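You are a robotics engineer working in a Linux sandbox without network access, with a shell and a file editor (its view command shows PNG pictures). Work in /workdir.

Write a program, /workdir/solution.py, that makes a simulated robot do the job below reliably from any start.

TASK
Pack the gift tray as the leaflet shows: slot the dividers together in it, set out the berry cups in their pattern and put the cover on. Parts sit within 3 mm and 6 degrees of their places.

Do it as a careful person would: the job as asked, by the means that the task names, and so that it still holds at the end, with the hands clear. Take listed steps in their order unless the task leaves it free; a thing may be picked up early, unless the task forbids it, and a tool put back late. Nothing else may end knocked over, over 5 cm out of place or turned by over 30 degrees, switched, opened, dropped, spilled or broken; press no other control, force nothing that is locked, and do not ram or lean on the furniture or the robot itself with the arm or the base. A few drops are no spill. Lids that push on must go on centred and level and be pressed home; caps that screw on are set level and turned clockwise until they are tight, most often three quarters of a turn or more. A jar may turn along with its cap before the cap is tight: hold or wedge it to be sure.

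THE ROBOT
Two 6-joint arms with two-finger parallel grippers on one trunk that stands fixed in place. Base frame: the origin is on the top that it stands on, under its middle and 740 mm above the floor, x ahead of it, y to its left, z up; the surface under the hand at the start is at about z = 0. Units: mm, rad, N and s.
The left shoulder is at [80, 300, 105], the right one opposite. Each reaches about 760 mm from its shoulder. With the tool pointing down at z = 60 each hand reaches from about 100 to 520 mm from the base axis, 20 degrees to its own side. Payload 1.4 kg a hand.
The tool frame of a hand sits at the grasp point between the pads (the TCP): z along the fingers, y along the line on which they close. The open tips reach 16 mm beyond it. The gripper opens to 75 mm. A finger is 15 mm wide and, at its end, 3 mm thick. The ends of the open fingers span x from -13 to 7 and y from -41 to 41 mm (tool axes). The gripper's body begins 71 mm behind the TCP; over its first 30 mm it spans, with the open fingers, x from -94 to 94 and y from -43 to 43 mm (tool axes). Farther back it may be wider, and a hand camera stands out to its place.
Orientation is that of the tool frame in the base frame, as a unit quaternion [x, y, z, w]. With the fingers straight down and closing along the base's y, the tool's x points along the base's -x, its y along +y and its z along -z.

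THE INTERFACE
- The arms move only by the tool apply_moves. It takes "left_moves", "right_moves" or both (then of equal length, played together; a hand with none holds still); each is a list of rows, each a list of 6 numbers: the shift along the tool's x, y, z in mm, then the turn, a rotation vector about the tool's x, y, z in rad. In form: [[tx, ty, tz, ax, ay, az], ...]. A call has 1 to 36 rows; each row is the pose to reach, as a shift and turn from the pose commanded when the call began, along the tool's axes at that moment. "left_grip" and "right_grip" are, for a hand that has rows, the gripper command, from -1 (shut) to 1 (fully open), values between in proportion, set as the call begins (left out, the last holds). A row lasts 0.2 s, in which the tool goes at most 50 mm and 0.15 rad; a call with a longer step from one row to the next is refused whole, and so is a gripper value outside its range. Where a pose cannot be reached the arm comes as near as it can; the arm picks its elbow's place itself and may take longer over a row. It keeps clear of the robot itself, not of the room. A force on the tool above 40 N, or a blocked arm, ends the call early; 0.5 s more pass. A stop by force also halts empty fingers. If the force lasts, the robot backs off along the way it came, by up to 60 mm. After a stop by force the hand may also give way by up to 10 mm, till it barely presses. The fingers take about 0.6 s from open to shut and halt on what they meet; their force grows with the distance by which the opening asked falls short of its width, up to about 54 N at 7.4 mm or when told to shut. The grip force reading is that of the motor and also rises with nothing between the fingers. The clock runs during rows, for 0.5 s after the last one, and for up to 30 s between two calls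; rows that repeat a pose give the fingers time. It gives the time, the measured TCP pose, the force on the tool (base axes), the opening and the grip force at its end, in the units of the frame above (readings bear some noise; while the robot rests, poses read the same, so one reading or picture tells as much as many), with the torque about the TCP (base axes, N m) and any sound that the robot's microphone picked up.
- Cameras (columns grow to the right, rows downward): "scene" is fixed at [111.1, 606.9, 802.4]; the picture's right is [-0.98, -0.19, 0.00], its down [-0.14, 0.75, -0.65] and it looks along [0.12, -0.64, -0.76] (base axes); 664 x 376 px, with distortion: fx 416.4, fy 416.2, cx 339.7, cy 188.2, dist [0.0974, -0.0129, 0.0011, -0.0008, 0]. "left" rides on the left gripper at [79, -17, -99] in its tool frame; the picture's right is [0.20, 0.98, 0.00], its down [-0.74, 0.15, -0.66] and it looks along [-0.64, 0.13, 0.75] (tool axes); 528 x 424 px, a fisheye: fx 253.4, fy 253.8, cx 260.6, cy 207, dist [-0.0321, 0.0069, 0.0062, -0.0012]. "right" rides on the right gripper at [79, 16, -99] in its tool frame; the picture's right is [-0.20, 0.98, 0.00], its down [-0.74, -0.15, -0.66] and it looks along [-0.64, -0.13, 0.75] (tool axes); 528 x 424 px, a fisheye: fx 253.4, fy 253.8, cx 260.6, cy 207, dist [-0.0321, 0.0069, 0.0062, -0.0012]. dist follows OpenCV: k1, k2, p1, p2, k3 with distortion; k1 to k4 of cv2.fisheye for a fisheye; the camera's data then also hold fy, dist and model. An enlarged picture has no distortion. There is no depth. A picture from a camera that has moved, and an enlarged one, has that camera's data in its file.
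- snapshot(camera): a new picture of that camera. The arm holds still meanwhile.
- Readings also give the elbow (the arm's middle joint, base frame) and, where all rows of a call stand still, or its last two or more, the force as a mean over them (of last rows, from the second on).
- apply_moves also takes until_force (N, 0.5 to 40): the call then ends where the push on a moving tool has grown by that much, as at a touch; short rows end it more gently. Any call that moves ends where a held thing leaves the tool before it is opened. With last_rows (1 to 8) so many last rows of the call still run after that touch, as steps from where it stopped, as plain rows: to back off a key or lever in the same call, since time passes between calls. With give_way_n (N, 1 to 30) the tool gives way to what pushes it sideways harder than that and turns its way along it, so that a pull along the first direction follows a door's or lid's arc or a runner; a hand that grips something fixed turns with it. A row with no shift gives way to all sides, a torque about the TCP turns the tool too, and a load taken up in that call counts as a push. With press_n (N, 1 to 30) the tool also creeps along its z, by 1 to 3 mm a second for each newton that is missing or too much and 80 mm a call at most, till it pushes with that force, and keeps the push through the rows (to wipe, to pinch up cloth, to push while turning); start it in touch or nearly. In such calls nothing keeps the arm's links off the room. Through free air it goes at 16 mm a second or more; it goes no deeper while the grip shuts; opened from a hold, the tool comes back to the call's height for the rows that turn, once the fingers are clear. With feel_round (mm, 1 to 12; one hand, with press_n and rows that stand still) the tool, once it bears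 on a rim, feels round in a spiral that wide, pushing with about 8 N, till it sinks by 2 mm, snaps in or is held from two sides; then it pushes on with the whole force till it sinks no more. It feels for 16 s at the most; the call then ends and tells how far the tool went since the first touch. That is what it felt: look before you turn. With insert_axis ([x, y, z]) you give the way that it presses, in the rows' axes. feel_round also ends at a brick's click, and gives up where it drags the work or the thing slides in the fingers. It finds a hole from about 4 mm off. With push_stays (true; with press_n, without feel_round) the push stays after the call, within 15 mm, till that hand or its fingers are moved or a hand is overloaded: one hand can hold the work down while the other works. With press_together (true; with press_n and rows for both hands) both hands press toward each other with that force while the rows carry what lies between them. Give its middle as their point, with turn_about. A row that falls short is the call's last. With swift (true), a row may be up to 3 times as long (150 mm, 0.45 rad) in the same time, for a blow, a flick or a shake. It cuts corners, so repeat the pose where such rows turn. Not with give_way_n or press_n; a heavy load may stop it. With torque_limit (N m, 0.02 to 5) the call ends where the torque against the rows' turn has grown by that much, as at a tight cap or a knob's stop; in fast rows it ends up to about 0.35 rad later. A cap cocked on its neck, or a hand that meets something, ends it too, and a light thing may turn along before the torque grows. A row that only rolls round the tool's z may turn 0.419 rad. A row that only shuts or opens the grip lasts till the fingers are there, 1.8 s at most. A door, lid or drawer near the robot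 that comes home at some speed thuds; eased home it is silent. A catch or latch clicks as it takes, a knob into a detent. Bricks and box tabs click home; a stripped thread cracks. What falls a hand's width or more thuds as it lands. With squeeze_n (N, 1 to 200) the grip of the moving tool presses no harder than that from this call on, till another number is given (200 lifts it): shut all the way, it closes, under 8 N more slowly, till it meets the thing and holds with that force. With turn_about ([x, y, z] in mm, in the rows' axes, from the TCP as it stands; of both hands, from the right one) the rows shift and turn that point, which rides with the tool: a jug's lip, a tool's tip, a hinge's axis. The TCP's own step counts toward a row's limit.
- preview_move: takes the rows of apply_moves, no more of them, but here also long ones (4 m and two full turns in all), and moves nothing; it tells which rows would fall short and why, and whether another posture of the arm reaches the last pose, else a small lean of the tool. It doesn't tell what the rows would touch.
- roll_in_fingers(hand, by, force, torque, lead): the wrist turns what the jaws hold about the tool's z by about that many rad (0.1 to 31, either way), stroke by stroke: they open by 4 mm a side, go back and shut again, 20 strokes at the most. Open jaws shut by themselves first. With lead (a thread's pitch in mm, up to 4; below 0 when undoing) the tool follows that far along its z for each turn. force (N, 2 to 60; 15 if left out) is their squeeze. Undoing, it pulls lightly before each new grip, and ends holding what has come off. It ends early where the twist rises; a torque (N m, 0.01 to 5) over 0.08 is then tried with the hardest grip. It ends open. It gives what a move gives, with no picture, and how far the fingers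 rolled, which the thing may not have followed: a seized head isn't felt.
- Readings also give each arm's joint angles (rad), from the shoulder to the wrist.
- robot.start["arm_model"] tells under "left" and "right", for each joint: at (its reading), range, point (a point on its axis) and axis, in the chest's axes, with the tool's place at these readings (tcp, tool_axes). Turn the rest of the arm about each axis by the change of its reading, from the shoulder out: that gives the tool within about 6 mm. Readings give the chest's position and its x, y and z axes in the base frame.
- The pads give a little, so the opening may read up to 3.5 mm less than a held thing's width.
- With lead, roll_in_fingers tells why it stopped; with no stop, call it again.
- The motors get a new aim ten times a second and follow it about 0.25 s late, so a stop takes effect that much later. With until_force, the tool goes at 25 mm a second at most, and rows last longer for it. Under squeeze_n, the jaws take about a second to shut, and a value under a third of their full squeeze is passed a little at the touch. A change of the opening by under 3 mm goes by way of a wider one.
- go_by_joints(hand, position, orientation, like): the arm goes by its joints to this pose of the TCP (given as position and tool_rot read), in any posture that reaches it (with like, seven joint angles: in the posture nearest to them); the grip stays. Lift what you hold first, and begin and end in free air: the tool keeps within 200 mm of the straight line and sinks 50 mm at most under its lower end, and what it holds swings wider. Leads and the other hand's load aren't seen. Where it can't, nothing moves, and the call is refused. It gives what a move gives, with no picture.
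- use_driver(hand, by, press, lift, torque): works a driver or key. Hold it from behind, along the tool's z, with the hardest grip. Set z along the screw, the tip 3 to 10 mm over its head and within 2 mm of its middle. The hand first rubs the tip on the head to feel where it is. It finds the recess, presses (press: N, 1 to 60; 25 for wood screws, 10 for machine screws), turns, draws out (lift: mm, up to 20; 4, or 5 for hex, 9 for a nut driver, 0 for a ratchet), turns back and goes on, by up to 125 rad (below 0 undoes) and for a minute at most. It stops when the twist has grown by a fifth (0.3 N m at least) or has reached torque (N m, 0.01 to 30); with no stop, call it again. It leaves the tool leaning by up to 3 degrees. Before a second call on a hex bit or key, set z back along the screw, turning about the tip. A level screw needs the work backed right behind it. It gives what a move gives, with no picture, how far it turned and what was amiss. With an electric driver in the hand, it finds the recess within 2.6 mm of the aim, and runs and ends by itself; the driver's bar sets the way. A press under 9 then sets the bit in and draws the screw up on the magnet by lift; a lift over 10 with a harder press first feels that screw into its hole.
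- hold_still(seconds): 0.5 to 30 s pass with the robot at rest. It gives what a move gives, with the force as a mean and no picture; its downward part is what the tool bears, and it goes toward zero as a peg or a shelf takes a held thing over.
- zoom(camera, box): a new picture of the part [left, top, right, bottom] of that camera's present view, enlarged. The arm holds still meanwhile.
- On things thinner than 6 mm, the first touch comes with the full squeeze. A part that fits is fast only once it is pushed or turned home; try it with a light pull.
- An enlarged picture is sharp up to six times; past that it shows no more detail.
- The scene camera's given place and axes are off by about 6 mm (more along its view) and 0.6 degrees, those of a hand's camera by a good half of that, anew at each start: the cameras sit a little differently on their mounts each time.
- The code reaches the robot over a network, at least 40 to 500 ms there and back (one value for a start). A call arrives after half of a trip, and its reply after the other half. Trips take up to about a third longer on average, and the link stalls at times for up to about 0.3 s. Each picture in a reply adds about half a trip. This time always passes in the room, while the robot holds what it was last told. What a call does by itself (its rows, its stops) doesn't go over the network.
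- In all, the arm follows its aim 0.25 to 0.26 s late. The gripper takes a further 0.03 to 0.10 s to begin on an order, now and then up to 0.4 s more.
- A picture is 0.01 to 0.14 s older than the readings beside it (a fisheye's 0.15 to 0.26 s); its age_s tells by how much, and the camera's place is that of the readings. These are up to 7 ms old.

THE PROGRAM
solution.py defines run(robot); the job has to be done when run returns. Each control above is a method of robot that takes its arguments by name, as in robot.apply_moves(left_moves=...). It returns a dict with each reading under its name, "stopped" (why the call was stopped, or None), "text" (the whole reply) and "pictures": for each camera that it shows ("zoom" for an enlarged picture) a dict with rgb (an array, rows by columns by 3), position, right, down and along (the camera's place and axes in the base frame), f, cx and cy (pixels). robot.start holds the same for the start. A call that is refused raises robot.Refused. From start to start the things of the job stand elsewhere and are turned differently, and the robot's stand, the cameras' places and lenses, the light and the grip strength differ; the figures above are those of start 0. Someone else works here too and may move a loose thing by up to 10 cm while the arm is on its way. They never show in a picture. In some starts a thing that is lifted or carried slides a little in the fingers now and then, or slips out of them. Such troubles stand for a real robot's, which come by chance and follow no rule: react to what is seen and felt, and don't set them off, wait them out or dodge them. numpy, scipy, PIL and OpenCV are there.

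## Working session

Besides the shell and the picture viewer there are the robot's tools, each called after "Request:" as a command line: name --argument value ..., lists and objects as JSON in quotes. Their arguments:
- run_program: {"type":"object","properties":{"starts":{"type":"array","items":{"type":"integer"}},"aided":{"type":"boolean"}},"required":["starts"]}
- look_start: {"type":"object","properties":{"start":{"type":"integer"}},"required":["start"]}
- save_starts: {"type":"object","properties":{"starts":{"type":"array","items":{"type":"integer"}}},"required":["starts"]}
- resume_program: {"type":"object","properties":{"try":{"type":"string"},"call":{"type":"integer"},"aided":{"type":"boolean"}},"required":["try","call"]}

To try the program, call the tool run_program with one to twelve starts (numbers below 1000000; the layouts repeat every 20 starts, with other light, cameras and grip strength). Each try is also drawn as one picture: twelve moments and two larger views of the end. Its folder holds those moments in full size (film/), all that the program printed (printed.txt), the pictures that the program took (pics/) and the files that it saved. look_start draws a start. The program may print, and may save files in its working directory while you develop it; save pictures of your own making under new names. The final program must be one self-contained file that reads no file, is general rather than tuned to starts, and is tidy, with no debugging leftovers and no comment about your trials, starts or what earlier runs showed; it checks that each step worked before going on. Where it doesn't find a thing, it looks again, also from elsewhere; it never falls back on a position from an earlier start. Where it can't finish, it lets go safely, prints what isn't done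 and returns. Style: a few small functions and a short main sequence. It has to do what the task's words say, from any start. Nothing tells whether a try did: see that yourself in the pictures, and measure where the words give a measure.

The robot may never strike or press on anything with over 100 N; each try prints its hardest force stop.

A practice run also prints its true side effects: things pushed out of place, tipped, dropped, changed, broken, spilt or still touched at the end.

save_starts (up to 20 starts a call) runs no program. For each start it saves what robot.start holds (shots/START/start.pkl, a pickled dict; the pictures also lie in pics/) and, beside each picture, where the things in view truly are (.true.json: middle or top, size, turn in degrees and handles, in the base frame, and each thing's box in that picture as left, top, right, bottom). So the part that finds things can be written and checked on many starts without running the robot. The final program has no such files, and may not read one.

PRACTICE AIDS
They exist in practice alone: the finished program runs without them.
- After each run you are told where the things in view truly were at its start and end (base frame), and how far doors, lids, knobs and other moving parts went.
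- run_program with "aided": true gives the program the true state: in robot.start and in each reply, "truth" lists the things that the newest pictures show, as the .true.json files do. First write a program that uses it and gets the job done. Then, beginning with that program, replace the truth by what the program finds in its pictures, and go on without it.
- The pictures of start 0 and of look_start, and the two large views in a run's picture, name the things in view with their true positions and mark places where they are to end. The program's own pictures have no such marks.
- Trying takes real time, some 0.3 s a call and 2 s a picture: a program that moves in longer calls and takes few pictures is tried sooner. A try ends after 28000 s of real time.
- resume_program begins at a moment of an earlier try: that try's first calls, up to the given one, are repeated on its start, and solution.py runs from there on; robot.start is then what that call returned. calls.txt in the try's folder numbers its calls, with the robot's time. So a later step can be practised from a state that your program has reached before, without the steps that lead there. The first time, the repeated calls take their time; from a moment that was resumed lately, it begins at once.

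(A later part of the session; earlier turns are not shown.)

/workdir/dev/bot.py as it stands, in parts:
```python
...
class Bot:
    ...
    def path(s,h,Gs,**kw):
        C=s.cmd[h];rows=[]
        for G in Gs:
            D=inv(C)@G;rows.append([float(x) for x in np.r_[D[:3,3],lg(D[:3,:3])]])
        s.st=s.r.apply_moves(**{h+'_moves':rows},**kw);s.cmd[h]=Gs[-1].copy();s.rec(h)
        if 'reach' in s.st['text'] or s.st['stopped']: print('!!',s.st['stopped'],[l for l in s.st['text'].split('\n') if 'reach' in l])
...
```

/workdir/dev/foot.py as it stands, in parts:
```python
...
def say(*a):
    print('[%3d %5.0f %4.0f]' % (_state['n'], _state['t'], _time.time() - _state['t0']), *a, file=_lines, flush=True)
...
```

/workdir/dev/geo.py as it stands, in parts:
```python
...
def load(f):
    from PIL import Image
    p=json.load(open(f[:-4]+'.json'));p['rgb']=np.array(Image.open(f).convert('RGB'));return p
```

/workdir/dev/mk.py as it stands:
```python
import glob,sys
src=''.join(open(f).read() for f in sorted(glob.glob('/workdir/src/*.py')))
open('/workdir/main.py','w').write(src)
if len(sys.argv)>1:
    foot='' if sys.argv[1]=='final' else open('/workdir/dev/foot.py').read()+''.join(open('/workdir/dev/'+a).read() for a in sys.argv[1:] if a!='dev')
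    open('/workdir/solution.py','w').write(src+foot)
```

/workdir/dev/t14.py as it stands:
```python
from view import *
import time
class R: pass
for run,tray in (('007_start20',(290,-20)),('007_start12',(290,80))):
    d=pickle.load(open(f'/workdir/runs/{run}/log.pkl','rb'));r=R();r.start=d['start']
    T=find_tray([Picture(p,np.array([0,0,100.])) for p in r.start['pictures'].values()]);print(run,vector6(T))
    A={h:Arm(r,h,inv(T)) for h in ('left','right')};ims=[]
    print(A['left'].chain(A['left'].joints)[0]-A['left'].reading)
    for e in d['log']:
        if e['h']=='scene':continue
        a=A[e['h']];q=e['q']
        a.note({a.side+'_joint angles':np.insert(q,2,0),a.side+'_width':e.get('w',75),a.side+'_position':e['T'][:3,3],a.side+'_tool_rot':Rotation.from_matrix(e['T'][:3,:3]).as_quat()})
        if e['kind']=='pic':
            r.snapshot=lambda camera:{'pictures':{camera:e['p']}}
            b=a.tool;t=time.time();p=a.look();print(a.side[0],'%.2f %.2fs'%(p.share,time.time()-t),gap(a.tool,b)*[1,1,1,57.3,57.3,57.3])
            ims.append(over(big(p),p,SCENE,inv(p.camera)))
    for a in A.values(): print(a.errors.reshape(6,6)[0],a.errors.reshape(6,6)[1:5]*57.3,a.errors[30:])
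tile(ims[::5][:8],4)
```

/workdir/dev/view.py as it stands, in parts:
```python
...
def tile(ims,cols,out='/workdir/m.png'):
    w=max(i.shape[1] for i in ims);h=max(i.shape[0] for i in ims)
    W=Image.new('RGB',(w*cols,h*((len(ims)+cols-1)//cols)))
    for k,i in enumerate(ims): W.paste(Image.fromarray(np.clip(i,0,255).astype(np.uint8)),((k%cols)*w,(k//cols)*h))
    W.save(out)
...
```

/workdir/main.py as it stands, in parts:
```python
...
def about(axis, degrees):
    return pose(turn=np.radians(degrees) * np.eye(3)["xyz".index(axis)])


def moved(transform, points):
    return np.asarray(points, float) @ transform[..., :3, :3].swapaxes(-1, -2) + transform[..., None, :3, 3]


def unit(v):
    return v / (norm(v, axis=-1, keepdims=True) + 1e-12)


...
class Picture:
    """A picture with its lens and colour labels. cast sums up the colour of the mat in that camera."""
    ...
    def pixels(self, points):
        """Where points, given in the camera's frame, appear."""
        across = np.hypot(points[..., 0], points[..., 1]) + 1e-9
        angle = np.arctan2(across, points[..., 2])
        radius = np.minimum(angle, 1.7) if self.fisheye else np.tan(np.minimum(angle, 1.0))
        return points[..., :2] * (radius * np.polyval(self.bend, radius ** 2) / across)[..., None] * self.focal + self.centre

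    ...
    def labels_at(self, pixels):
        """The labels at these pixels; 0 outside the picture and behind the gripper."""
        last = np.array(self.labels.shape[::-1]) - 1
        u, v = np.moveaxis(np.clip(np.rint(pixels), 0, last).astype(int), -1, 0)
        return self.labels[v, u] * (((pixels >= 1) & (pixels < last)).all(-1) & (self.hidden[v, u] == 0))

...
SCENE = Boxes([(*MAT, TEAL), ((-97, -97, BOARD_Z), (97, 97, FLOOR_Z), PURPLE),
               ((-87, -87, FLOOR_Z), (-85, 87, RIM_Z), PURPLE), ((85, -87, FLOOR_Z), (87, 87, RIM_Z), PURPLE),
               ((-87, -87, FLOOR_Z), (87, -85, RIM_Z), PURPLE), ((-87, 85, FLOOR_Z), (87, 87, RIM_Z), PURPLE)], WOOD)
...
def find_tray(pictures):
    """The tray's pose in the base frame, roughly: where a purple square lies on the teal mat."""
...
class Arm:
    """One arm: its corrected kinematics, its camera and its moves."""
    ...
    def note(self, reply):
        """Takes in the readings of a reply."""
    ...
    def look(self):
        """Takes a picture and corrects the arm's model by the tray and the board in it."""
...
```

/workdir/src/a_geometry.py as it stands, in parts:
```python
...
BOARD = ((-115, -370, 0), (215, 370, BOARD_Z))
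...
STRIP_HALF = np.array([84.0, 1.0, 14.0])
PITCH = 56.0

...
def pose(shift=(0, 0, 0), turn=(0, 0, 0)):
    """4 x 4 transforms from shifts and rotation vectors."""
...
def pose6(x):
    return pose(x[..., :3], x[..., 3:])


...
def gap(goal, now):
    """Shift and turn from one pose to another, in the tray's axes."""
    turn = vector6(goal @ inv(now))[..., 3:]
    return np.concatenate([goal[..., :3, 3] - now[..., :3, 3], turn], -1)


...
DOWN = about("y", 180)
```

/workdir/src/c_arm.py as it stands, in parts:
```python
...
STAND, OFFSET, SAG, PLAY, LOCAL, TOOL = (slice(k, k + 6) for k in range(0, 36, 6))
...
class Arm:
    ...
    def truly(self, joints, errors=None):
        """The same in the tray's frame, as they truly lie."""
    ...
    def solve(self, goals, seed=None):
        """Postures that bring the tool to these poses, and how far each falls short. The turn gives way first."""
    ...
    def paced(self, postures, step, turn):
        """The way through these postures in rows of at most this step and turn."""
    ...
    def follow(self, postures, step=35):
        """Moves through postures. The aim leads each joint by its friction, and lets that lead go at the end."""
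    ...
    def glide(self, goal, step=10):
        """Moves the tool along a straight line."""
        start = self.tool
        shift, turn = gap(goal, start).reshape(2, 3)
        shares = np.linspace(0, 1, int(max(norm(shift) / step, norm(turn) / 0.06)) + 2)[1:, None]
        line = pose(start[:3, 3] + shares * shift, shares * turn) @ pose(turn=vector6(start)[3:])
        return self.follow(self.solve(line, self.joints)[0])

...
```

View /workdir/m.png

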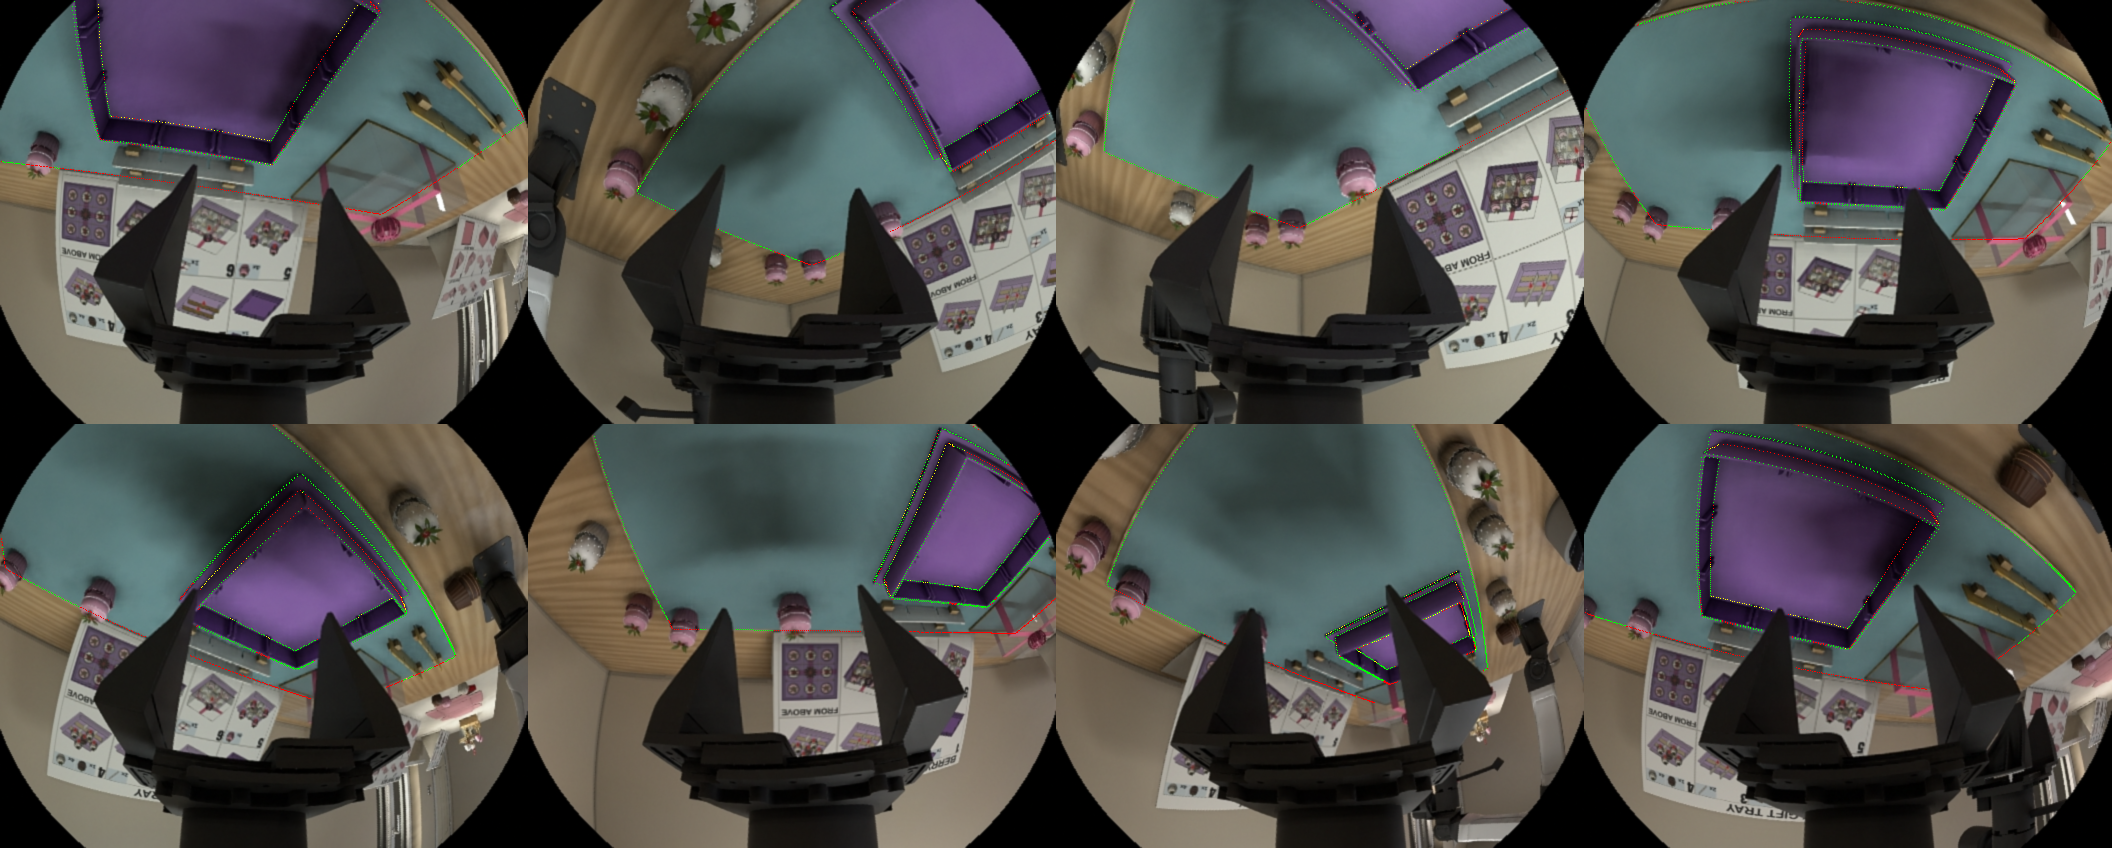

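```bash
cd /workdir/dev; cat > t15.py <<'E'
from view import *
class R: pass
pics=[]
for run in ('007_start20','007_start12','006_start2','009_start2'):
    d=pickle.load(open(f'/workdir/runs/{run}/log.pkl','rb'));r=R();r.start=d['start']
    T=find_tray([Picture(p,np.array([0,0,100.])) for p in r.start['pictures'].values()])
    A={h:Arm(r,h,inv(T)) for h in ('left','right')}
    for e in d['log']:
        if e['h']=='scene':continue
        a=A[e['h']];q=e['q']
        a.note({a.side+'_joint angles':np.insert(q,2,0),a.side+'_width':e.get('w',75),a.side+'_position':e['T'][:3,3],a.side+'_tool_rot':Rotation.from_matrix(e['T'][:3,:3]).as_quat()})
        if e['kind']=='pic' and e['p'].get('model')=='fisheye':
            r.snapshot=lambda camera:{'pictures':{camera:e['p']}}
            p=a.look()
            if p.share>.45: pics.append(p)
def mean_plane(X,ok,T=[np.eye(4)]):
    S=0;W=1e-9
    for p in pics:
      for t in T:
        Y=moved(t,X.reshape(-1,3)).reshape(X.shape);uv=p.pixels(moved(inv(p.camera),Y.reshape(-1,3))).reshape(*X.shape[:2],2).astype(np.float32)
        d=(p.camera[:3,3]-Y)@t[:3,:3];w=(p.labels_at(uv)>0)*ok(unit(d))*(150/norm(d,axis=-1))**6
        S=S+cv2.remap(p.rgb,uv,None,cv2.INTER_CUBIC)*w[...,None];W=W+w[...,None]
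    return S/W
Z=8
y,z=np.meshgrid(np.arange(-90,90,1/Z),np.arange(52,8,-1/Z));ims=[]
for x0 in (79.5,):
  for T in ([about('z',0),about('z',180)],[about('z',90),about('z',270)]):
    o=mean_plane(np.stack([y*0+x0,y,z],-1),lambda d:(d[...,0]<-.35)&(abs(d[...,1])<.35),T)*3
    pr=o[(52-35)*Z:(52-22)*Z].mean((0,2))
    for c in (-28.5,28.5):
        i=int((c+90)*Z);ks=np.arange(i-16,i+16);print(x0,c,ks[np.argmin([((pr[k-40:k]-pr[k+40:k:-1])**2).sum() for k in ks])]/Z-90)
    o=np.ascontiguousarray(np.clip(o,0,255).astype(np.uint8))
    for k in (-28.5,28.5): cv2.line(o,(int((k+90)*Z),0),(int((k+90)*Z),50),(255,0,0))
    for k in (15,42,45): cv2.line(o,(700,(52-k)*Z),(740,(52-k)*Z),(255,0,0))
    ims.append(o)
o=mean_plane(np.stack([y*0+139,y,z],-1),lambda d:(d[...,0]<-.35)&(d[...,2]>.75))*1.6;o=np.ascontiguousarray(np.clip(o,0,255).astype(np.uint8))
for k in (-84,-28.5,28.5,84): cv2.line(o,(int((k+90)*Z),0),(int((k+90)*Z),90),(255,0,0))
for k in (12,26,40): cv2.line(o,(700,(52-k)*Z),(740,(52-k)*Z),(255,0,0))
ims.append(o)
tile(ims,1)
E
python t15.py
```

```text
79.5 -28.5 -28.375
79.5 28.5 28.625
79.5 -28.5 -28.5
79.5 28.5 28.375
```

View /workdir/m.png

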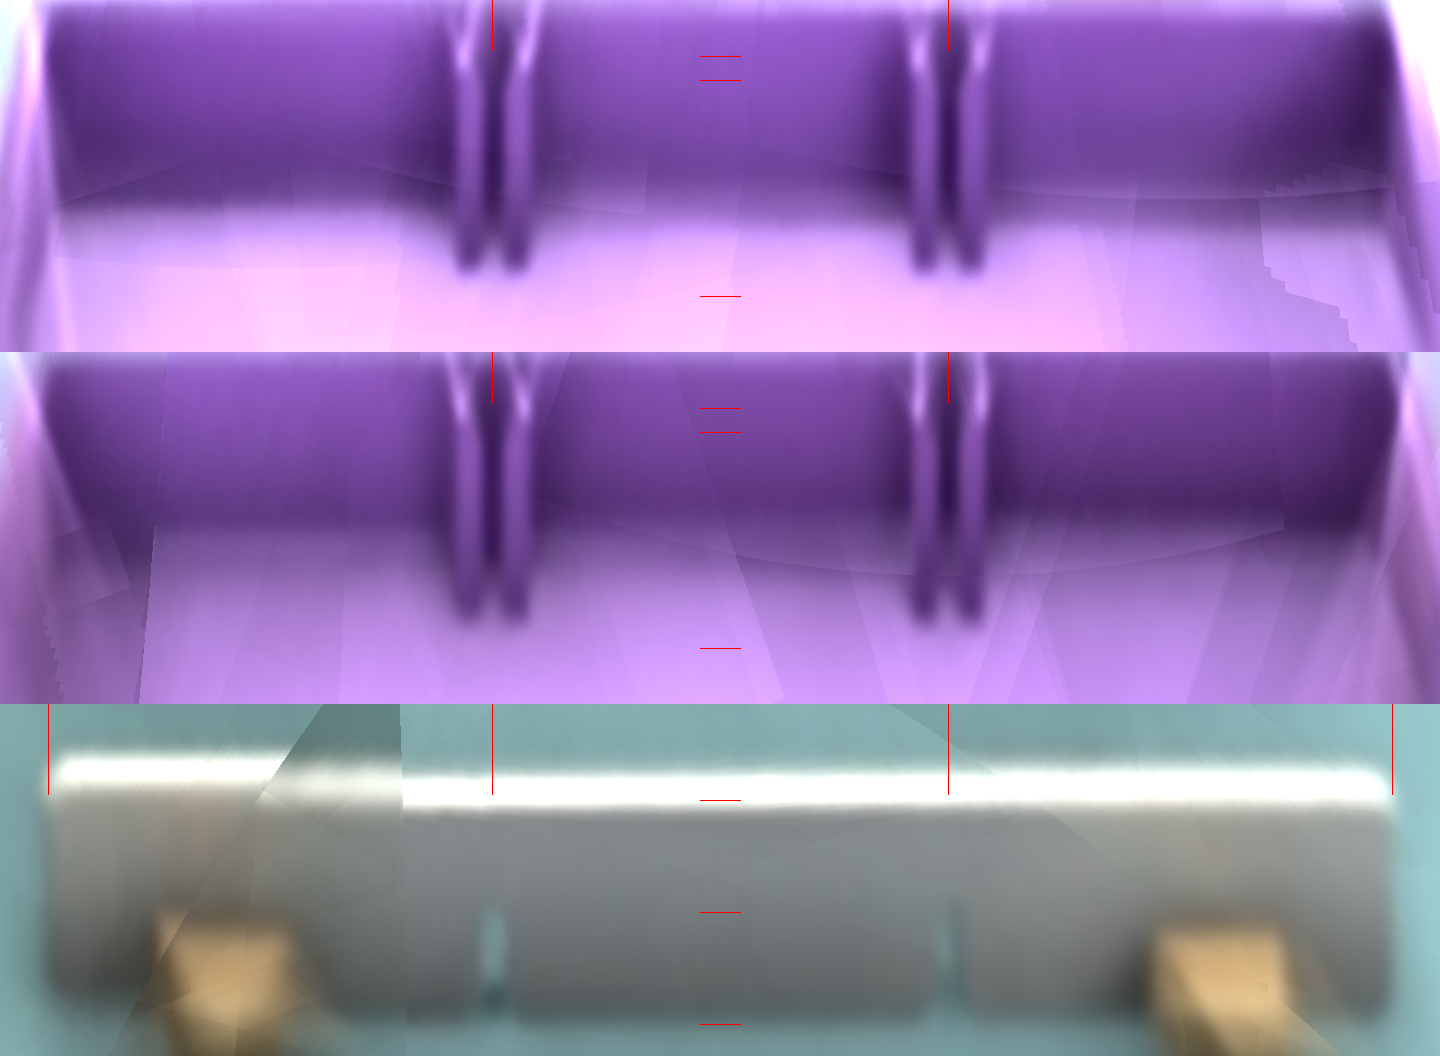

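```bash
cd /workdir; sed -i 's/^PITCH = 56.0/PITCH = 57.0/' src/a_geometry.py
cat > src/e_bench.py <<'E'


# ---------------------------------------------------------------- keeping clear

def block(low, high, rounding=0.0, frame=np.eye(4)):
    """A rounded box: its pose, its half size and the radius that is added all round."""
    return frame @ pose(np.add(low, high) / 2), np.subtract(high, low) / 2, rounding


def hand_balls(width, camera):
    """Balls (x, y, z, radius) that fill the gripper, in the tool's frame."""
    finger = [(4, 14.5, 1.5), (-3, 14.5, 1.5), (4, 0, 2.3), (-7, 0, 2.3), (-17, 0, 2.3), (4, -14, 3.3), (-10, -14, 3.3),
              (-23, -14, 3.3), (2, -33, 7), (-16, -33, 7), (-34, -33, 7), (0, -52, 10), (-28, -52, 10), (-54, -54, 10), (-87, -68, 10)]
    return np.array([(x, s * (width / 2 + r), z, r) for x, z, r in finger for s in (-1, 1)]
                    + [(x, y, -86, 16) for x in (-5, -40, -75) for y in (-48, -16, 16, 48)]
                    + [(-44, 0, -130, 32), (-44, 0, -180, 32), (45, 0, -110, 15), (*camera + (4, 0, -7), 23)])


def attitudes(tilts, yaws=range(0, 360, 15)):
    """Turns of a tool that points down, leaning by these degrees about the line on which it closes."""
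    return np.array([about("z", yaw) @ DOWN @ about("y", tilt) for tilt in tilts for yaw in yaws])


LEAFLET = pose((228, 10, 0)) @ about("y", 27)
FURNITURE = [block((-2000, -2000, -100), (2000, 2000, 0)), block(*BOARD), block((0, -225, 0), (4, 225, 300), 0, LEAFLET),
             *map(block, SCENE.low[2:], SCENE.high[2:])]


class Bench:
    """The arms and the parts, and moves that keep clear of them."""

    def __init__(self, robot, stand):
        self.arms = [Arm(robot, side, stand) for side in ("left", "right")]
        self.parts, self.pictures = [], []
        self.unseen = [block((-400, -700, 0), (400, 700, 100))]

    def obstacles(self, arm, without):
        stand = pose6(arm.errors[STAND]) @ arm.stand
        columns = [block((x, y, 0), (x, y, z), r, stand) for x, y, z, r in ((0, 0, 900, 50), (60, 300, 110, 45), (60, -300, 110, 45))]
        return FURNITURE + columns + self.unseen + [b for part in self.parts if part is not without for b in part.blocks()]

    def clearance(self, arm, postures, width, without=None, load=np.zeros((0, 4))):
        """For each posture, the least distance between the obstacles and the wrist, the hand and its load."""
        tool, _, pivots = arm.truly(postures)
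        balls = np.vstack([hand_balls(width, arm.lens[:3, 3]), load])
        points = np.concatenate([moved(tool, balls[:, :3]), pivots[:, 3:5]], 1)
        least = np.full(points.shape[:2], np.inf)
        for frame, half, rounding in self.obstacles(arm, without):
            beyond = abs((points - frame[:3, 3]) @ frame[:3, :3]) - half
            least = np.minimum(least, norm(np.maximum(beyond, 0), axis=2) + np.minimum(beyond.max(2), 0) - rounding)
        return (least - np.r_[balls[:, 3], 45, 45]).min(1)

    def travel(self, arm, goal, part=None):
        """Goes to a posture, straight or up and over, whichever keeps clearer. part is what the hand holds."""
        ends = np.array([arm.joints, goal])
        tools, ways = arm.truly(ends)[0], [ends]
        for height in (100, 125, 150, 180, 220):
            lifted = tools.copy()
            lifted[:, 2, 3] = np.maximum(tools[:, 2, 3], height)
            ways.append(np.insert(ends, 1, arm.solve(lifted, ends)[0], 0))
        load = part.balls(part.in_hand) if part else np.zeros((0, 4))

        def cost(way):
            rows = np.array(arm.paced(way, 12, 0.1))
            return (np.maximum(22 - self.clearance(arm, rows, arm.width, part, load), 0) ** 3).sum() + 60 * len(rows)
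        way = min(ways, key=cost)
        return arm.follow(np.repeat(way[1:], 2, 0)[:-1])

    def use(self, arm):
        """Swings the other arm out of the way."""
        for other in self.arms:
            aside = np.array([-0.9, 0.0, 1.7, 1.3, np.pi / 2, 0])
            if other is not arm and abs(other.joints - aside).max() > 0.1:
                self.travel(other, aside)

    def view(self, arm, target, heading=0.0):
        """Takes a picture of a place from the clearest posture near at hand."""
        goals = pose((*target, 30)) @ attitudes((-45, -30, -15, 0, 15, 30)) @ pose((-10, 0, -135))
        postures, short = arm.solve(goals)
        cost = (short + np.maximum(25 - self.clearance(arm, postures, arm.width), 0) * 5 + 8 * abs(postures - arm.joints).max(1)
                + 60 * goals[:, 2, 2] + 10 * goals[:, :2, 0] @ (np.cos(heading), np.sin(heading)))
        self.use(arm)
        self.travel(arm, postures[cost.argmin()])
        return self.look(arm)

    def look(self, arm):
        self.pictures.append(arm.look())
        return self.pictures[-1]

    def nearest_arm(self, place):
        return min(self.arms, key=lambda arm: norm(arm.truly(arm.joints)[2][0, :2] - place[:2]))
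E
cat > dev/x1.py <<'E'
def trial(robot):
    T = find_tray([Picture(p, np.array([0, 0, 100.])) for p in robot.start['pictures'].values()])
    b = Bench(robot, inv(T))
    spots = [(x, y) for y in (360, 180, 0, -180, -360) for x in (-110, 150)]
    for arm in b.arms:
        for k, spot in enumerate([(0, 0)] + [s for s in spots if b.nearest_arm(np.array(s)) is arm]):
            b.view(arm, spot, k * 1.3); say(arm.side, spot, arm.joints)
    if robot.start['left_position'][2] > 0 and 'truth' in robot.start:
        arm = b.nearest_arm(np.zeros(2)); b.use(arm); b.unseen = []
        b.travel(arm, arm.solve(pose((0, 0, 100))[None] @ DOWN)[0][0]); rng = np.random.default_rng(0)
        for k in range(8):
            g = pose(rng.normal(size=3) * (20, 20, 5) + (0, 0, 85)) @ about('z', rng.normal() * 30) @ DOWN
            for i in range(4):
                q = arm.solve(g[None], arm.joints)[0][0]; d = q - arm.joints
                arm.glide(g); say(k, i, gap(g, arm.tool) * [1, 1, 1, 57.3, 57.3, 57.3], (d * 1000).round(), ((arm.joints - q) * 1000).round(1))
            b.look(arm)
E
cd dev; python mk.py dev x1.py; python -c "import sys;sys.path.insert(0,'..');import main"
```

```text
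(no output)
```

Request:
run_program --starts '[8,3]' --aided true

```text
start 8: the program ran to its end; ended at 141 s after 83 calls; force stops 0; side effects: none; picture: runs/011_start8/film.png
truly, at the start (base frame, mm): divider strip middle [165.0, 385.0, 26.0], turned -90.0 degrees; divider strip middle [210.0, 385.0, 26.0], turned -90.0 degrees; divider strip middle [380.0, 130.0, 26.0], turned -90.0 degrees; divider strip middle [425.0, 130.0, 26.0], turned -90.0 degrees; berry cup middle [344.0, -303.0, 19.0], turned -144.0 degrees; berry cup middle [74.0, -142.0, 25.0], turned -16.0 degrees; berry cup middle [513.0, -131.0, 19.0], turned -91.0 degrees; berry cup middle [347.0, -153.0, 37.0], turned 18.0 degrees; berry cup middle [88.0, 68.0, 25.0], turned 35.0 degrees; berry cup middle [136.0, -288.0, 19.0], turned 6.0 degrees; berry cup middle [210.0, -287.0, 25.0], turned -160.0 degrees; berry cup middle [369.0, -8.0, 37.0], turned 140.0 degrees; berry cup middle [419.0, -214.0, 37.0], turned 20.0 degrees; gift cover middle [327.0, 477.0, 56.0], turned -179.0 degrees; gift tray leaflet middle [573.0, 160.0, 133.0], turned -91.0 degrees; gift tray parts board middle [290.0, 130.0, 12.0], turned -90.0 degrees
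truly, at the end (base frame, mm): divider strip middle [165.0, 385.0, 26.0], turned -90.0 degrees; divider strip middle [210.0, 385.0, 26.0], turned -90.0 degrees; divider strip middle [380.0, 130.0, 26.0], turned -90.0 degrees; divider strip middle [425.0, 130.0, 26.0], turned -90.0 degrees; berry cup middle [344.0, -303.0, 19.0], turned -144.0 degrees; berry cup middle [74.0, -142.0, 25.0], turned -16.0 degrees; berry cup middle [513.0, -131.0, 19.0], turned -91.0 degrees; berry cup middle [347.0, -153.0, 37.0], turned 18.0 degrees; berry cup middle [88.0, 68.0, 25.0], turned 35.0 degrees; berry cup middle [136.0, -288.0, 19.0], turned 6.0 degrees; berry cup middle [210.0, -287.0, 25.0], turned -160.0 degrees; berry cup middle [369.0, -8.0, 37.0], turned 140.0 degrees; berry cup middle [419.0, -214.0, 37.0], turned 20.0 degrees; gift cover middle [327.0, 477.0, 56.0], turned -179.0 degrees; gift tray middle [240.0, 130.0, 29.0], turned -90.0 degrees; gift tray parts board middle [290.0, 130.0, 12.0], turned -90.0 degrees

start 3: the program ran to its end; ended at 112 s after 69 calls; force stops 0; side effects: none; picture: runs/011_start3/film.png
truly, at the start (base frame, mm): divider strip middle [215.0, 35.0, 26.0], turned -90.0 degrees; divider strip middle [260.0, 35.0, 26.0], turned -90.0 degrees; divider strip middle [430.0, -220.0, 26.0], turned -90.0 degrees; divider strip middle [475.0, -220.0, 26.0], turned -90.0 degrees; berry cup middle [305.0, -513.0, 37.0], turned -11.0 degrees; berry cup middle [479.0, -398.0, 37.0], turned -110.0 degrees; berry cup middle [337.0, -581.0, 37.0], turned 120.0 degrees; berry cup middle [145.0, -512.0, 25.0], turned -71.0 degrees; berry cup middle [130.0, -181.0, 25.0], turned -157.0 degrees; berry cup middle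 [186.0, -608.0, 25.0], turned -57.0 degrees; berry cup middle [456.0, -643.0, 19.0], turned 138.0 degrees; berry cup middle [313.0, -420.0, 37.0], turned -134.0 degrees; berry cup middle [229.0, -503.0, 37.0], turned 24.0 degrees; gift cover middle [382.0, 131.0, 56.0], turned -3.0 degrees; truffle middle [300.0, 488.0, 8.0], turned 126.0 degrees; truffle middle [200.0, 483.0, 8.0], turned 36.0 degrees
truly, at the end (base frame, mm): divider strip middle [215.0, 35.0, 26.0], turned -90.0 degrees; divider strip middle [260.0, 35.0, 26.0], turned -90.0 degrees; divider strip middle [430.0, -220.0, 26.0], turned -90.0 degrees; divider strip middle [475.0, -220.0, 26.0], turned -90.0 degrees; berry cup middle [305.0, -513.0, 37.0], turned -11.0 degrees; berry cup middle [337.0, -581.0, 37.0], turned 120.0 degrees; berry cup middle [145.0, -512.0, 25.0], turned -71.0 degrees; berry cup middle [130.0, -181.0, 25.0], turned -157.0 degrees; berry cup middle [186.0, -608.0, 25.0], turned -57.0 degrees; berry cup middle [456.0, -643.0, 19.0], turned 138.0 degrees; berry cup middle [313.0, -420.0, 37.0], turned -134.0 degrees; berry cup middle [229.0, -503.0, 37.0], turned 24.0 degrees; gift cover middle [382.0, 131.0, 56.0], turned -3.0 degrees; gift tray middle [290.0, -220.0, 29.0], turned -90.0 degrees; gift tray parts board middle [340.0, -220.0, 12.0], turned -90.0 degrees; truffle middle [300.0, 488.0, 8.0], turned 126.0 degrees
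```

```bash
cd /workdir; cut -c1-170 runs/011_start8/log.txt | head -75; grep -v "look\|\] [0-9] " runs/011_start3/log.txt | cut -c1-150; grep look runs/011_start3/log.txt | head -12 | cut -c1-150
```

```text
[  2     4    2] !! apply_moves stopped in row 10 (right hand): the arm was blocked (hand on something outside); the commanded pose is now the measured one []
[  5     8    5]   look l share 0.68 jump [  7.38 -17.52   2.84  -1.71  -4.64   0.2 ] at [ 18. -19. 169.]
[  5     8    5] left (0, 0) [0.63 0.13 1.52 1.48 1.57 0.64]
[  7    11    6] !! apply_moves stopped in row 3 (right hand): the arm was blocked (hand on something outside); the commanded pose is now the measured one []
[  9    15   11]   look l share 0.50 jump [ 3.61 -0.62 -1.8  -0.12  0.49  0.06] at [-113.  333.  160.]
[  9    15   11] left (-110, 360) [-1.11 -0.39  1.99  1.36  1.6   0.2 ]
[ 11    18   12] !! apply_moves stopped in row 5 (right hand): the arm was blocked (forearm on something outside); the commanded pose is now the measured one []
[ 13    22   16]   look l share 0.64 jump [-2.4   3.87  2.7  -0.83 -0.88 -0.02] at [107. 386. 159.]
[ 13    22   16] left (150, 360) [-0.85  0.27  1.48  1.41  1.28  1.78]
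[ 15    25   19] !! apply_moves stopped in row 5 (right hand): the arm was blocked (forearm on something outside); the commanded pose is now the measured one []
[ 17    30   23]   look l share 0.58 jump [ 0.66 -0.55  0.65  0.21 -1.09 -0.09] at [-94. 179. 156.]
[ 17    30   23] left (-110, 180) [-0.07 -0.72  2.15  1.49  1.55 -0.06]
[ 19    34   24] !! apply_moves stopped in row 5 (right hand): the arm was blocked (forearm on something outside); the commanded pose is now the measured one []
[ 21    36   27]   look l share 0.71 jump [ 0.64  2.07 -0.95 -0.13  0.23  0.02] at [131. 201. 158.]
[ 21    36   27] left (150, 180) [-0.09  0.21  1.46  1.39  1.36 -0.85]
[ 23    39   29] !! apply_moves stopped in row 5 (right hand): the arm was blocked (forearm on something outside); the commanded pose is now the measured one []
[ 25    43   32]   look l share 0.67 jump [ 0.25  0.8  -0.2   0.03  0.19  0.09] at [-100.   -4.  161.]
[ 25    43   32] left (-110, 0) [ 0.95 -0.16  1.84  1.48  1.54  0.43]
[ 27    46   34] !! apply_moves stopped in row 5 (right hand): the arm was blocked (forearm on something outside); the commanded pose is now the measured one []
[ 29    49   37]   look l share 0.64 jump [-0.17 -2.83  0.46 -0.33 -0.13 -0.18] at [127. -14. 161.]
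[ 29    49   37] left (150, 0) [0.51 0.38 1.23 1.47 1.77 1.01]
[ 33    60   43]   look r share 0.69 jump [-5.35  9.15 -1.51  4.86 -1.   -4.42] at [-28.  -3. 158.]
[ 33    60   43] right (0, 0) [1.18 0.68 0.74 1.48 1.72 0.64]
[ 35    63   46]   look r share 0.80 jump [ 7.45 -6.84  1.12 -0.27  0.44 -0.41] at [-107. -212.  163.]
[ 35    63   46] right (-110, -180) [ 1.16 -0.18  1.82  1.32  1.53 -0.22]
[ 37    67   49]   look r share 0.87 jump [ 0.26  0.68  2.47  0.22  0.1  -0.06] at [ 111. -158.  160.]
[ 37    67   49] right (150, -180) [ 0.93  0.45  1.2   1.49  1.83 -1.79]
[ 39    71   52]   look r share 0.80 jump [-2.21  0.32  0.29  0.24  0.35 -0.28] at [-110. -345.  160.]
[ 39    71   52] right (-110, -360) [ 1.04 -0.67  2.14  1.49  1.62 -0.86]
[ 41    76   56]   look r share 0.66 jump [ 1.71  0.53  2.65 -0.05 -0.57  0.1 ] at [ 126. -363.  167.]
[ 41    76   56] right (150, -360) [0.22 0.18 1.47 1.32 1.65 0.12]
[ 42    79   58] !! apply_moves stopped in row 11 (right hand): the arm was blocked (forearm on something outside); the commanded pose is now the measured one []
[ 44    84   61] 0 0 [-2.19 -6.75  5.33  0.11  0.21 -0.24] [ 20.  15.  -0. -22.   3.  66.] [-23.5  -7.5  29.4 -25.8  -0.2 -18.8]
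[ 45    86   62] 0 1 [-1.43 -6.57  5.62 -0.07 -0.04 -0.32] [ 23.   8. -29.  26.  -1.  19.] [-21.1  -4.5  28.4 -20.7   0.6 -15.8]
[ 46    87   63] 0 2 [-1.73 -6.1   5.36 -0.25 -0.32 -0.27] [ 21.   5. -28.  22.  -1.  16.] [-20.3   2.4  22.  -14.9   0.6 -15.8]
[ 47    89   64] 0 3 [-1.94 -5.7   3.02  0.06  0.15 -0.61] [ 20.  -2. -20.  15.  -1.  16.] [-20.5  -6.6  20.  -15.2   0.6  -9.8]
[ 48    89   65]   look l share 0.63 jump [ 0.42  0.55 -1.02  0.26  0.09  0.02] at [ 5.  4. 84.]
[ 49    92   67] 1 0 [-0.34 -5.36  4.25  0.07  0.02 -0.32] [ -27. -119.   97.   19.   -3.  403.] [-19.5  -7.9  24.1 -17.9  -0.4 -13.6]
[ 50    93   67] 1 1 [ 0.66 -4.86  5.23 -0.12 -0.3  -0.28] [ 19.   8. -25.  18.   1.  13.] [-14.9  -3.3  25.4 -15.9  -0.8 -10.4]
[ 51    94   68] 1 2 [-0.14 -5.4   6.13 -0.19 -0.42 -0.49] [ 15.   4. -25.  16.   1.  10.] [-19.3   0.3  25.4 -17.9  -0.8 -10.4]
[ 52    96   69] 1 3 [ 0.15 -5.06  6.12 -0.19 -0.42 -0.38] [ 19.  -0. -25.  17.   1.  10.] [-16.9   0.2  25.4 -17.4  -0.8 -10.4]
[ 53    96   70]   look l share 0.70 jump [ 0.27 -0.23  0.03 -0.04 -0.09 -0.06] at [-11.  12.  85.]
[ 54    99   72] 2 0 [-1.89 -7.42  6.66 -0.41 -0.21 -0.49] [ 163.  132. -127.  -10.   -1. -317.] [-21.9  -0.7  29.4 -20.9   3.  -11. ]
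[ 55   100   73] 2 1 [-1.08 -6.16  6.53 -0.22 -0.37 -0.81] [ 22.   1. -29.  20.  -3.  14.] [-20.3  -1.1  29.  -20.3  -0.7  -8.7]
[ 56   102   74] 2 2 [-0.25 -6.04  6.54 -0.39 -0.36 -0.5 ] [ 20.   1. -29.  20.   1.   6.] [-16.3  -1.1  29.  -18.3   1.   -7.2]
[ 57   103   75] 2 3 [-1.4  -5.8   4.84 -0.12 -0.24 -0.7 ] [ 16.   1. -29.  19.  -1.   8.] [-20.3  -3.1  24.  -15.6  -0.7  -7.7]
[ 58   103   76]   look l share 0.60 jump [-0.2  -0.25 -0.28  0.05  0.03 -0.02] at [-13. -20.  77.]
[ 59   106   78] 3 0 [-1.6  -5.08  4.7   0.04  0.21 -0.54] [  94.  -99.   97.   -1.    0. -323.] [-17.1  -8.1  26.5 -22.5   1.9  -6.1]
[ 60   107   78] 3 1 [-1.27 -5.57  5.97 -0.12 -0.32 -0.68] [ 18.   8. -27.  22.  -2.   8.] [-21.7  -1.4  27.1 -19.6  -1.9  -9.3]
[ 61   109   79] 3 2 [-1.46 -5.75  5.54 -0.41 -0.06 -0.57] [ 21.   2. -27.  20.   2.   9.] [-17.2  -1.5  25.1 -16.9   3.9  -8.3]
[ 62   110   80] 3 3 [-0.87 -5.9   5.84 -0.47 -0.31 -0.49] [ 18.   2. -25.  17.  -5.   8.] [-17.8   0.4  24.9 -15.4   2.6  -8.8]
[ 63   110   81]   look l share 0.68 jump [-0.09 -0.22  0.07 -0.07  0.07  0.2 ] at [-46.   1.  73.]
[ 64   115   83] 4 0 [-0.91 -4.76  3.39  0.15  0.31 -0.39] [-165.  -10.  -48.   43.    1.  753.] [-17.4 -11.2  24.8 -19.1   0.7  -9.8]
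[ 65   116   84] 4 1 [-0.21 -4.92  4.51 -0.11  0.01 -0.3 ] [ 17.  11. -24.  19.  -1.  10.] [-14.5  -6.1  24.4 -17.1   1.7  -9.7]
[ 66   118   85] 4 2 [ 0.02 -4.98  5.03 -0.12 -0.32 -0.39] [ 15.   6. -24.  17.  -2.  10.] [-16.9  -2.3  23.4 -15.1  -1.3  -9.7]
[ 67   119   85] 4 3 [-0.26 -5.1   5.11 -0.22 -0.26 -0.62] [ 17.   2. -23.  15.   1.  10.] [-16.5  -2.3  23.4 -15.1   0.7  -5.7]
[ 68   119   86]   look l share 0.71 jump [-0.46  0.41 -0.44  0.11  0.04 -0.15] at [-11.  -1.  82.]
[ 69   122   88] 5 0 [-2.38 -4.21  5.49  0.06 -0.14 -0.39] [ -70.   18.  -19.   -3.   -2. -440.] [-19.5   5.7  17.  -21.9  -1.5 -12.4]
[ 70   123   89] 5 1 [-1.97 -4.84  3.35  0.17  0.33 -0.39] [ 20.  -6. -17.  21.   2.  13.] [-19.7  -6.4  19.  -18.8  -0.  -12.8]
[ 71   124   90] 5 2 [-1.52 -5.04  4.32 -0.01  0.   -0.46] [ 20.   6. -19.  19.  -0.  13.] [-19.7  -1.1  19.1 -17.2   0.2 -11.8]
[ 72   126   91] 5 3 [-0.72 -4.83  4.65 -0.13 -0.23 -0.64] [ 20.   1. -19.  17.  -0.  12.] [-17.7   0.6  19.1 -14.5   0.2  -7.6]
[ 73   126   92]   look l share 0.61 jump [ 0.85 -0.27  0.19 -0.06 -0.13  0.07] at [-1. 32. 77.]
[ 74   130   94] 6 0 [-0.69 -6.38  6.   -0.26 -0.37 -0.57] [ 144.  164. -201.   38.   -0. -535.] [-18.3   0.1  26.2 -17.8   0.   -8.3]
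[ 75   131   95] 6 1 [-0.2  -5.74  6.   -0.26 -0.37 -0.39] [ 19.   0. -26.  18.  -0.   9.] [-15.9  -0.3  26.3 -17.9   0.1  -9.1]
[ 76   132   96] 6 2 [-0.28 -5.82  5.99 -0.26 -0.37 -0.58] [ 16.   0. -26.  18.  -0.   9.] [-16.9  -0.3  26.3 -17.9   0.1  -7.1]
[ 77   134   97] 6 3 [-0.28 -5.82  5.99 -0.26 -0.37 -0.58] [ 17.   0. -26.  18.  -0.   7.] [-16.7  -0.3  26.3 -17.8   0.1  -6.7]
[ 78   134   98]   look l share 0.71 jump [-0.63 -0.5  -0.26  0.05  0.07 -0.11] at [18.  7. 75.]
[ 79   137   99] 7 0 [-1.44 -3.68  4.08  0.24  0.43 -0.35] [   8. -109.  104.   -7.   -1.  373.] [-14.   -8.6  24.8 -25.4   1.   -7.9]
[ 80   138  101] 7 1 [-1.28 -4.11  4.01  0.19  0.35 -0.41] [ 14.   9. -25.  24.  -1.   7.] [-14.6  -8.7  24.7 -22.4   0.9  -7.4]
[ 81   139  101] 7 2 [-0.33 -4.9   4.94 -0.11 -0.08 -0.28] [ 15.   9. -25.  23.  -1.   7.] [-14.6  -3.7  24.7 -17.7   0.9  -9.4]
[ 82   141  102] 7 3 [-0.33 -4.9   4.94 -0.11 -0.08 -0.28] [ 15.   4. -25.  18.  -1.  10.] [-14.6  -3.8  24.7 -18.3   0.9  -9.8]
[ 83   141  103]   look l share 0.56 jump [-0.04  0.   -0.14  0.    0.01  0.07] at [-9.  9. 75.]
[  5    12    7] left (0, 0) [1.28 0.96 0.29 1.47 1.92 0.69]
[  7    16   10] left (-110, 360) [ 0.72 -0.34  1.92  1.5   1.57  1.78]
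[  9    19   14] left (150, 360) [0.13 0.21 1.52 1.24 1.34 1.98]
[ 12    26   19] right (0, 0) [0.25 0.07 1.6  1.47 1.57 0.51]
[ 14    30   22] right (-110, 180) [ 1.14  0.28  1.36  1.49  1.55 -0.12]
[ 16    34   26] right (150, 180) [ 0.88  0.59  0.99  1.5   1.8  -1.71]
[ 18    37   29] right (-110, 0) [ 0.9  -0.43  2.    1.5   1.56 -0.9 ]
[ 20    42   32] right (150, 0) [0.21 0.3  1.32 1.26 1.6  0.24]
[ 22    45   35] right (-110, -180) [-0.52 -0.25  1.89  1.49  1.57 -0.49]
[ 24    49   38] right (150, -180) [ 0.07  0.45  1.22  1.49  1.81 -1.46]
[ 26    52   40] right (-110, -360) [-0.74 -0.1   1.86  1.31  1.83 -1.76]
[ 28    55   42] right (150, -360) [-0.38  0.53  1.1   1.41  1.81 -1.93]
[  5    12    7]   look l share 0.56 jump [  5.85  22.59 -13.05   4.79   0.88  -0.9 ] at [-45.  51. 143.]
[  7    16   10]   look l share 0.54 jump [ 1.25 -5.17  8.06 -0.55  0.1   0.3 ] at [-106.  365.  172.]
[  9    19   14]   look l share 0.37 jump [-0.18 -4.99  0.18  0.41  0.37  0.06] at [139. 398. 157.]
[ 12    26   19]   look r share 0.77 jump [-4.61  3.48  1.97 -1.36 -0.34  2.17] at [  5.   1. 165.]
[ 14    30   22]   look r share 0.75 jump [ 5.67 -0.42 -3.26 -0.69 -0.31  0.02] at [-103.  189.  161.]
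[ 16    34   26]   look r share 0.81 jump [-0.09 -1.74 -0.17 -0.19  0.17 -0.22] at [109. 201. 158.]
[ 18    37   29]   look r share 0.76 jump [ 0.18  0.3   1.15 -0.15  0.13  0.23] at [-112.    9.  166.]
[ 20    42   32]   look r share 0.75 jump [-1.07 -0.23 -0.52 -0.05  0.14 -0.07] at [124.  -1. 162.]
[ 22    45   35]   look r share 0.82 jump [ 0.65  0.83 -0.8   0.26 -0.05 -0.02] at [ -99. -179.  164.]
[ 24    49   38]   look r share 0.89 jump [ 0.62  0.44  0.06 -0.13 -0.18 -0.25] at [ 151. -134.  157.]
[ 26    52   40]   look r share 0.85 jump [-1.03  0.93 -0.98  0.19  0.22  0.07] at [ -88. -321.  156.]
[ 28    55   42]   look r share 0.80 jump [-0.51 -0.11 -0.11  0.08  0.1  -0.  ] at [ 150. -314.  159.]
```

```bash
cd /workdir; grep "\] [0-9] " runs/011_start3/log.txt | cut -c16-170; ls runs/011_start8/film
```

```text
] 0 0 [ 0.01  0.38  1.21  0.35 -0.23  0.39] [ -0.  10.  36. -48.   1. -50.] [0.4 5.8 0.4 0.3 4.6 4.9]
] 0 1 [-0.26  0.52  0.23 -0.13 -0.05  0.11] [-0. -5. -0. -0. -5. -7.] [-2.6 -0.   0.3 -0.8 -2.3 -1.8]
] 0 2 [-0.08 -0.04  0.27  0.04 -0.    0.01] [ 4. -1. -0.  1.  2.  2.] [-0.6  0.7  0.3 -0.8  0.6  2.3]
] 0 3 [-0.54 -0.17  0.36  0.01  0.11  0.01] [-0. -1. -0.  1. -1. -1.] [ 0.4  0.7  0.3 -2.8  0.7  0.7]
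] 1 0 [ 0.34  0.28 -0.3  -0.13 -0.08  0.27] [ 120.  -29.   14.   15.   -3. -324.] [-3.3 -1.3  0.2  1.9 -2.4  0.5]
] 1 1 [-0.2  -0.19  0.66 -0.11 -0.14 -0.13] [ 3.  1. -0. -2.  3. -2.] [-0.8  2.7  0.2 -1.4 -2.6 -3.1]
] 1 2 [ 0.11  0.21  0.15  0.   -0.09 -0.02] [ 1. -3. -0.  1.  3.  3.] [-0.8  0.6  0.1  0.7 -0.6 -0.1]
] 1 3 [ 0.04  0.37  0.14  0.06 -0.06 -0.02] [ 1. -1. -0. -1.  1.  1.] [-0.8  0.7  0.1  0.6  0.5 -1.2]
] 2 0 [ 0.45  1.13  0.81  0.3  -0.25 -0.08] [-188.  -47.   87.  -40.    3.  287.] [ 0.7  3.1  1.3  0.8  4.  -1.3]
] 2 1 [ 0.46  0.46 -0.25 -0.17 -0.06  0.2 ] [ 1. -3. -1. -1. -4.  2.] [-3.9 -2.   1.1  1.2 -2.7 -0.4]
] 2 2 [ 0.07  0.47  0.92  0.22 -0.16  0.09] [ 4.  2. -1. -1.  3.  0.] [-0.9  3.1  1.1 -0.7  3.   1.6]
] 2 3 [ 0.34 -0.67  0.69 -0.02 -0.15 -0.21] [-0. -3. -1.  1. -3. -2.] [ 2.1  2.2  1.1 -0.8 -0.7 -2.4]
] 3 0 [ 0.89 -0.27  0.32 -0.09 -0.01 -0.11] [  43. -131.  130.   -2.   -1.  450.] [ 0.7 -3.7  4.1 -1.2 -1.5  0.9]
] 3 1 [-0.52  0.85  1.35  0.07 -0.19  0.13] [-1.  3. -4.  1.  1.  1.] [-2.7  6.1  1.8 -3.1  0.5 -2.5]
] 3 2 [ 0.48 -0.05  0.21  0.07 -0.13 -0.11] [ 4. -5. -1.  3. -1.  2.] [-0.   0.3  0.5  1.8  0.6  0.2]
] 3 3 [-0.12  0.87  0.23  0.05 -0.08  0.2 ] [-1. -1. -0. -1. -1.  1.] [-2.6  1.   0.3  0.2  0.5 -0.5]
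] 4 0 [ 1.05 -0.96  0.67  0.04 -0.29  0.18] [ 110.  159. -184.   24.   -2. -820.] [ 2.1  2.9  1.8  1.7 -1.2  2.5]
] 4 1 [-0.11 -0.45  0.47 -0.07 -0.   -0.08] [-3. -3. -1. -1.  1. -6.] [ 1.4  0.6  0.9 -2.6 -1.3 -0.6]
] 4 2 [ 1.15 -0.06  0.55  0.24 -0.33 -0.23] [-1. -1. -1.  2.  1.  1.] [ 2.9  2.8  0.9  3.9  1.8 -0.5]
] 4 3 [ 0.56  0.4   0.65  0.03 -0.3   0.06] [-3. -3. -1. -3. -2.  1.] [-0.5  2.6  0.9  1.4 -1.2 -0.5]
] 5 0 [-0.07  0.21  0.94 -0.13 -0.14  0.02] [ 40.  73. -60. -20.   1. 406.] [-3.1  1.7  2.3 -3.1 -3.  -0.9]
] 5 1 [-0.12  0.44 -0.76 -0.03 -0.06  0.19] [ 2. -2. -2.  3.  3.  2.] [-2.5 -0.2 -2.8  4.4 -1.   0.8]
] 5 2 [ 0.57  0.21  0.59  0.   -0.12  0.08] [ 2.  0.  3. -4.  1. -1.] [-0.5 -0.1  2.2 -1.4 -0.8  0.8]
] 5 3 [-1.41 -0.63 -0.97 -0.16  0.28  0.07] [ 1.  0. -3.  1.  1. -1.] [-0.5 -0.1 -4.1 -0.8 -0.8  0.8]
] 6 0 [ 0.45  0.61  0.84  0.14 -0.14  0.07] [-189.   -3.    9.   -3.    2.  471.] [-1.8  0.4  2.2 -0.7  1.1  0.7]
] 6 1 [-1.61  0.02 -0.84 -0.09  0.25  0.13] [ 1. -1. -3.  1. -2. -0.] [-1.8  0.9 -4.4 -0.6 -0.1  0.4]
] 6 2 [ 0.52 -0.02  0.71 -0.08 -0.18  0.13] [ 2. -1.  5.  1.  1. -0.] [-0.8  0.9  2.1 -0.6 -1.6  1.4]
] 6 3 [ 0.43  0.68  0.81  0.14 -0.13  0.  ] [ 1. -1. -2.  1.  2. -1.] [-0.9  0.9  2.5 -0.6  1.1 -1.6]
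] 7 0 [-0.42 -0.44  0.2  -0.08 -0.02  0.38] [  81.  -63.   71.   -7.   -2. -291.] [ 0.3  1.5 -0.6 -1.  -0.7  5.4]
] 7 1 [-0.95 -0.22 -0.12 -0.07  0.22  0.15] [ 1. -2.  1.  1.  1. -6.] [-0.7 -0.4 -0.7 -3.  -0.4  1.9]
] 7 2 [ 0.66 -0.14  0.04  0.06 -0.22 -0.07] [ 1.  0.  1.  3.  0. -2.] [ 1.3  1.6 -0.7  4.  -0.2 -0. ]
] 7 3 [-0.3  -0.03 -0.24 -0.03  0.08  0.02] [-1. -2.  1. -3.  0.  0.] [-0.7 -0.5 -0.7 -0.9 -0.2 -0. ]
00_0s.png
01_15s.png
02_30s.png
03_43s.png
04_54s.png
05_67s.png
06_76s.png
07_89s.png
08_100s.png
09_115s.png
10_130s.png
11_141s.png
```

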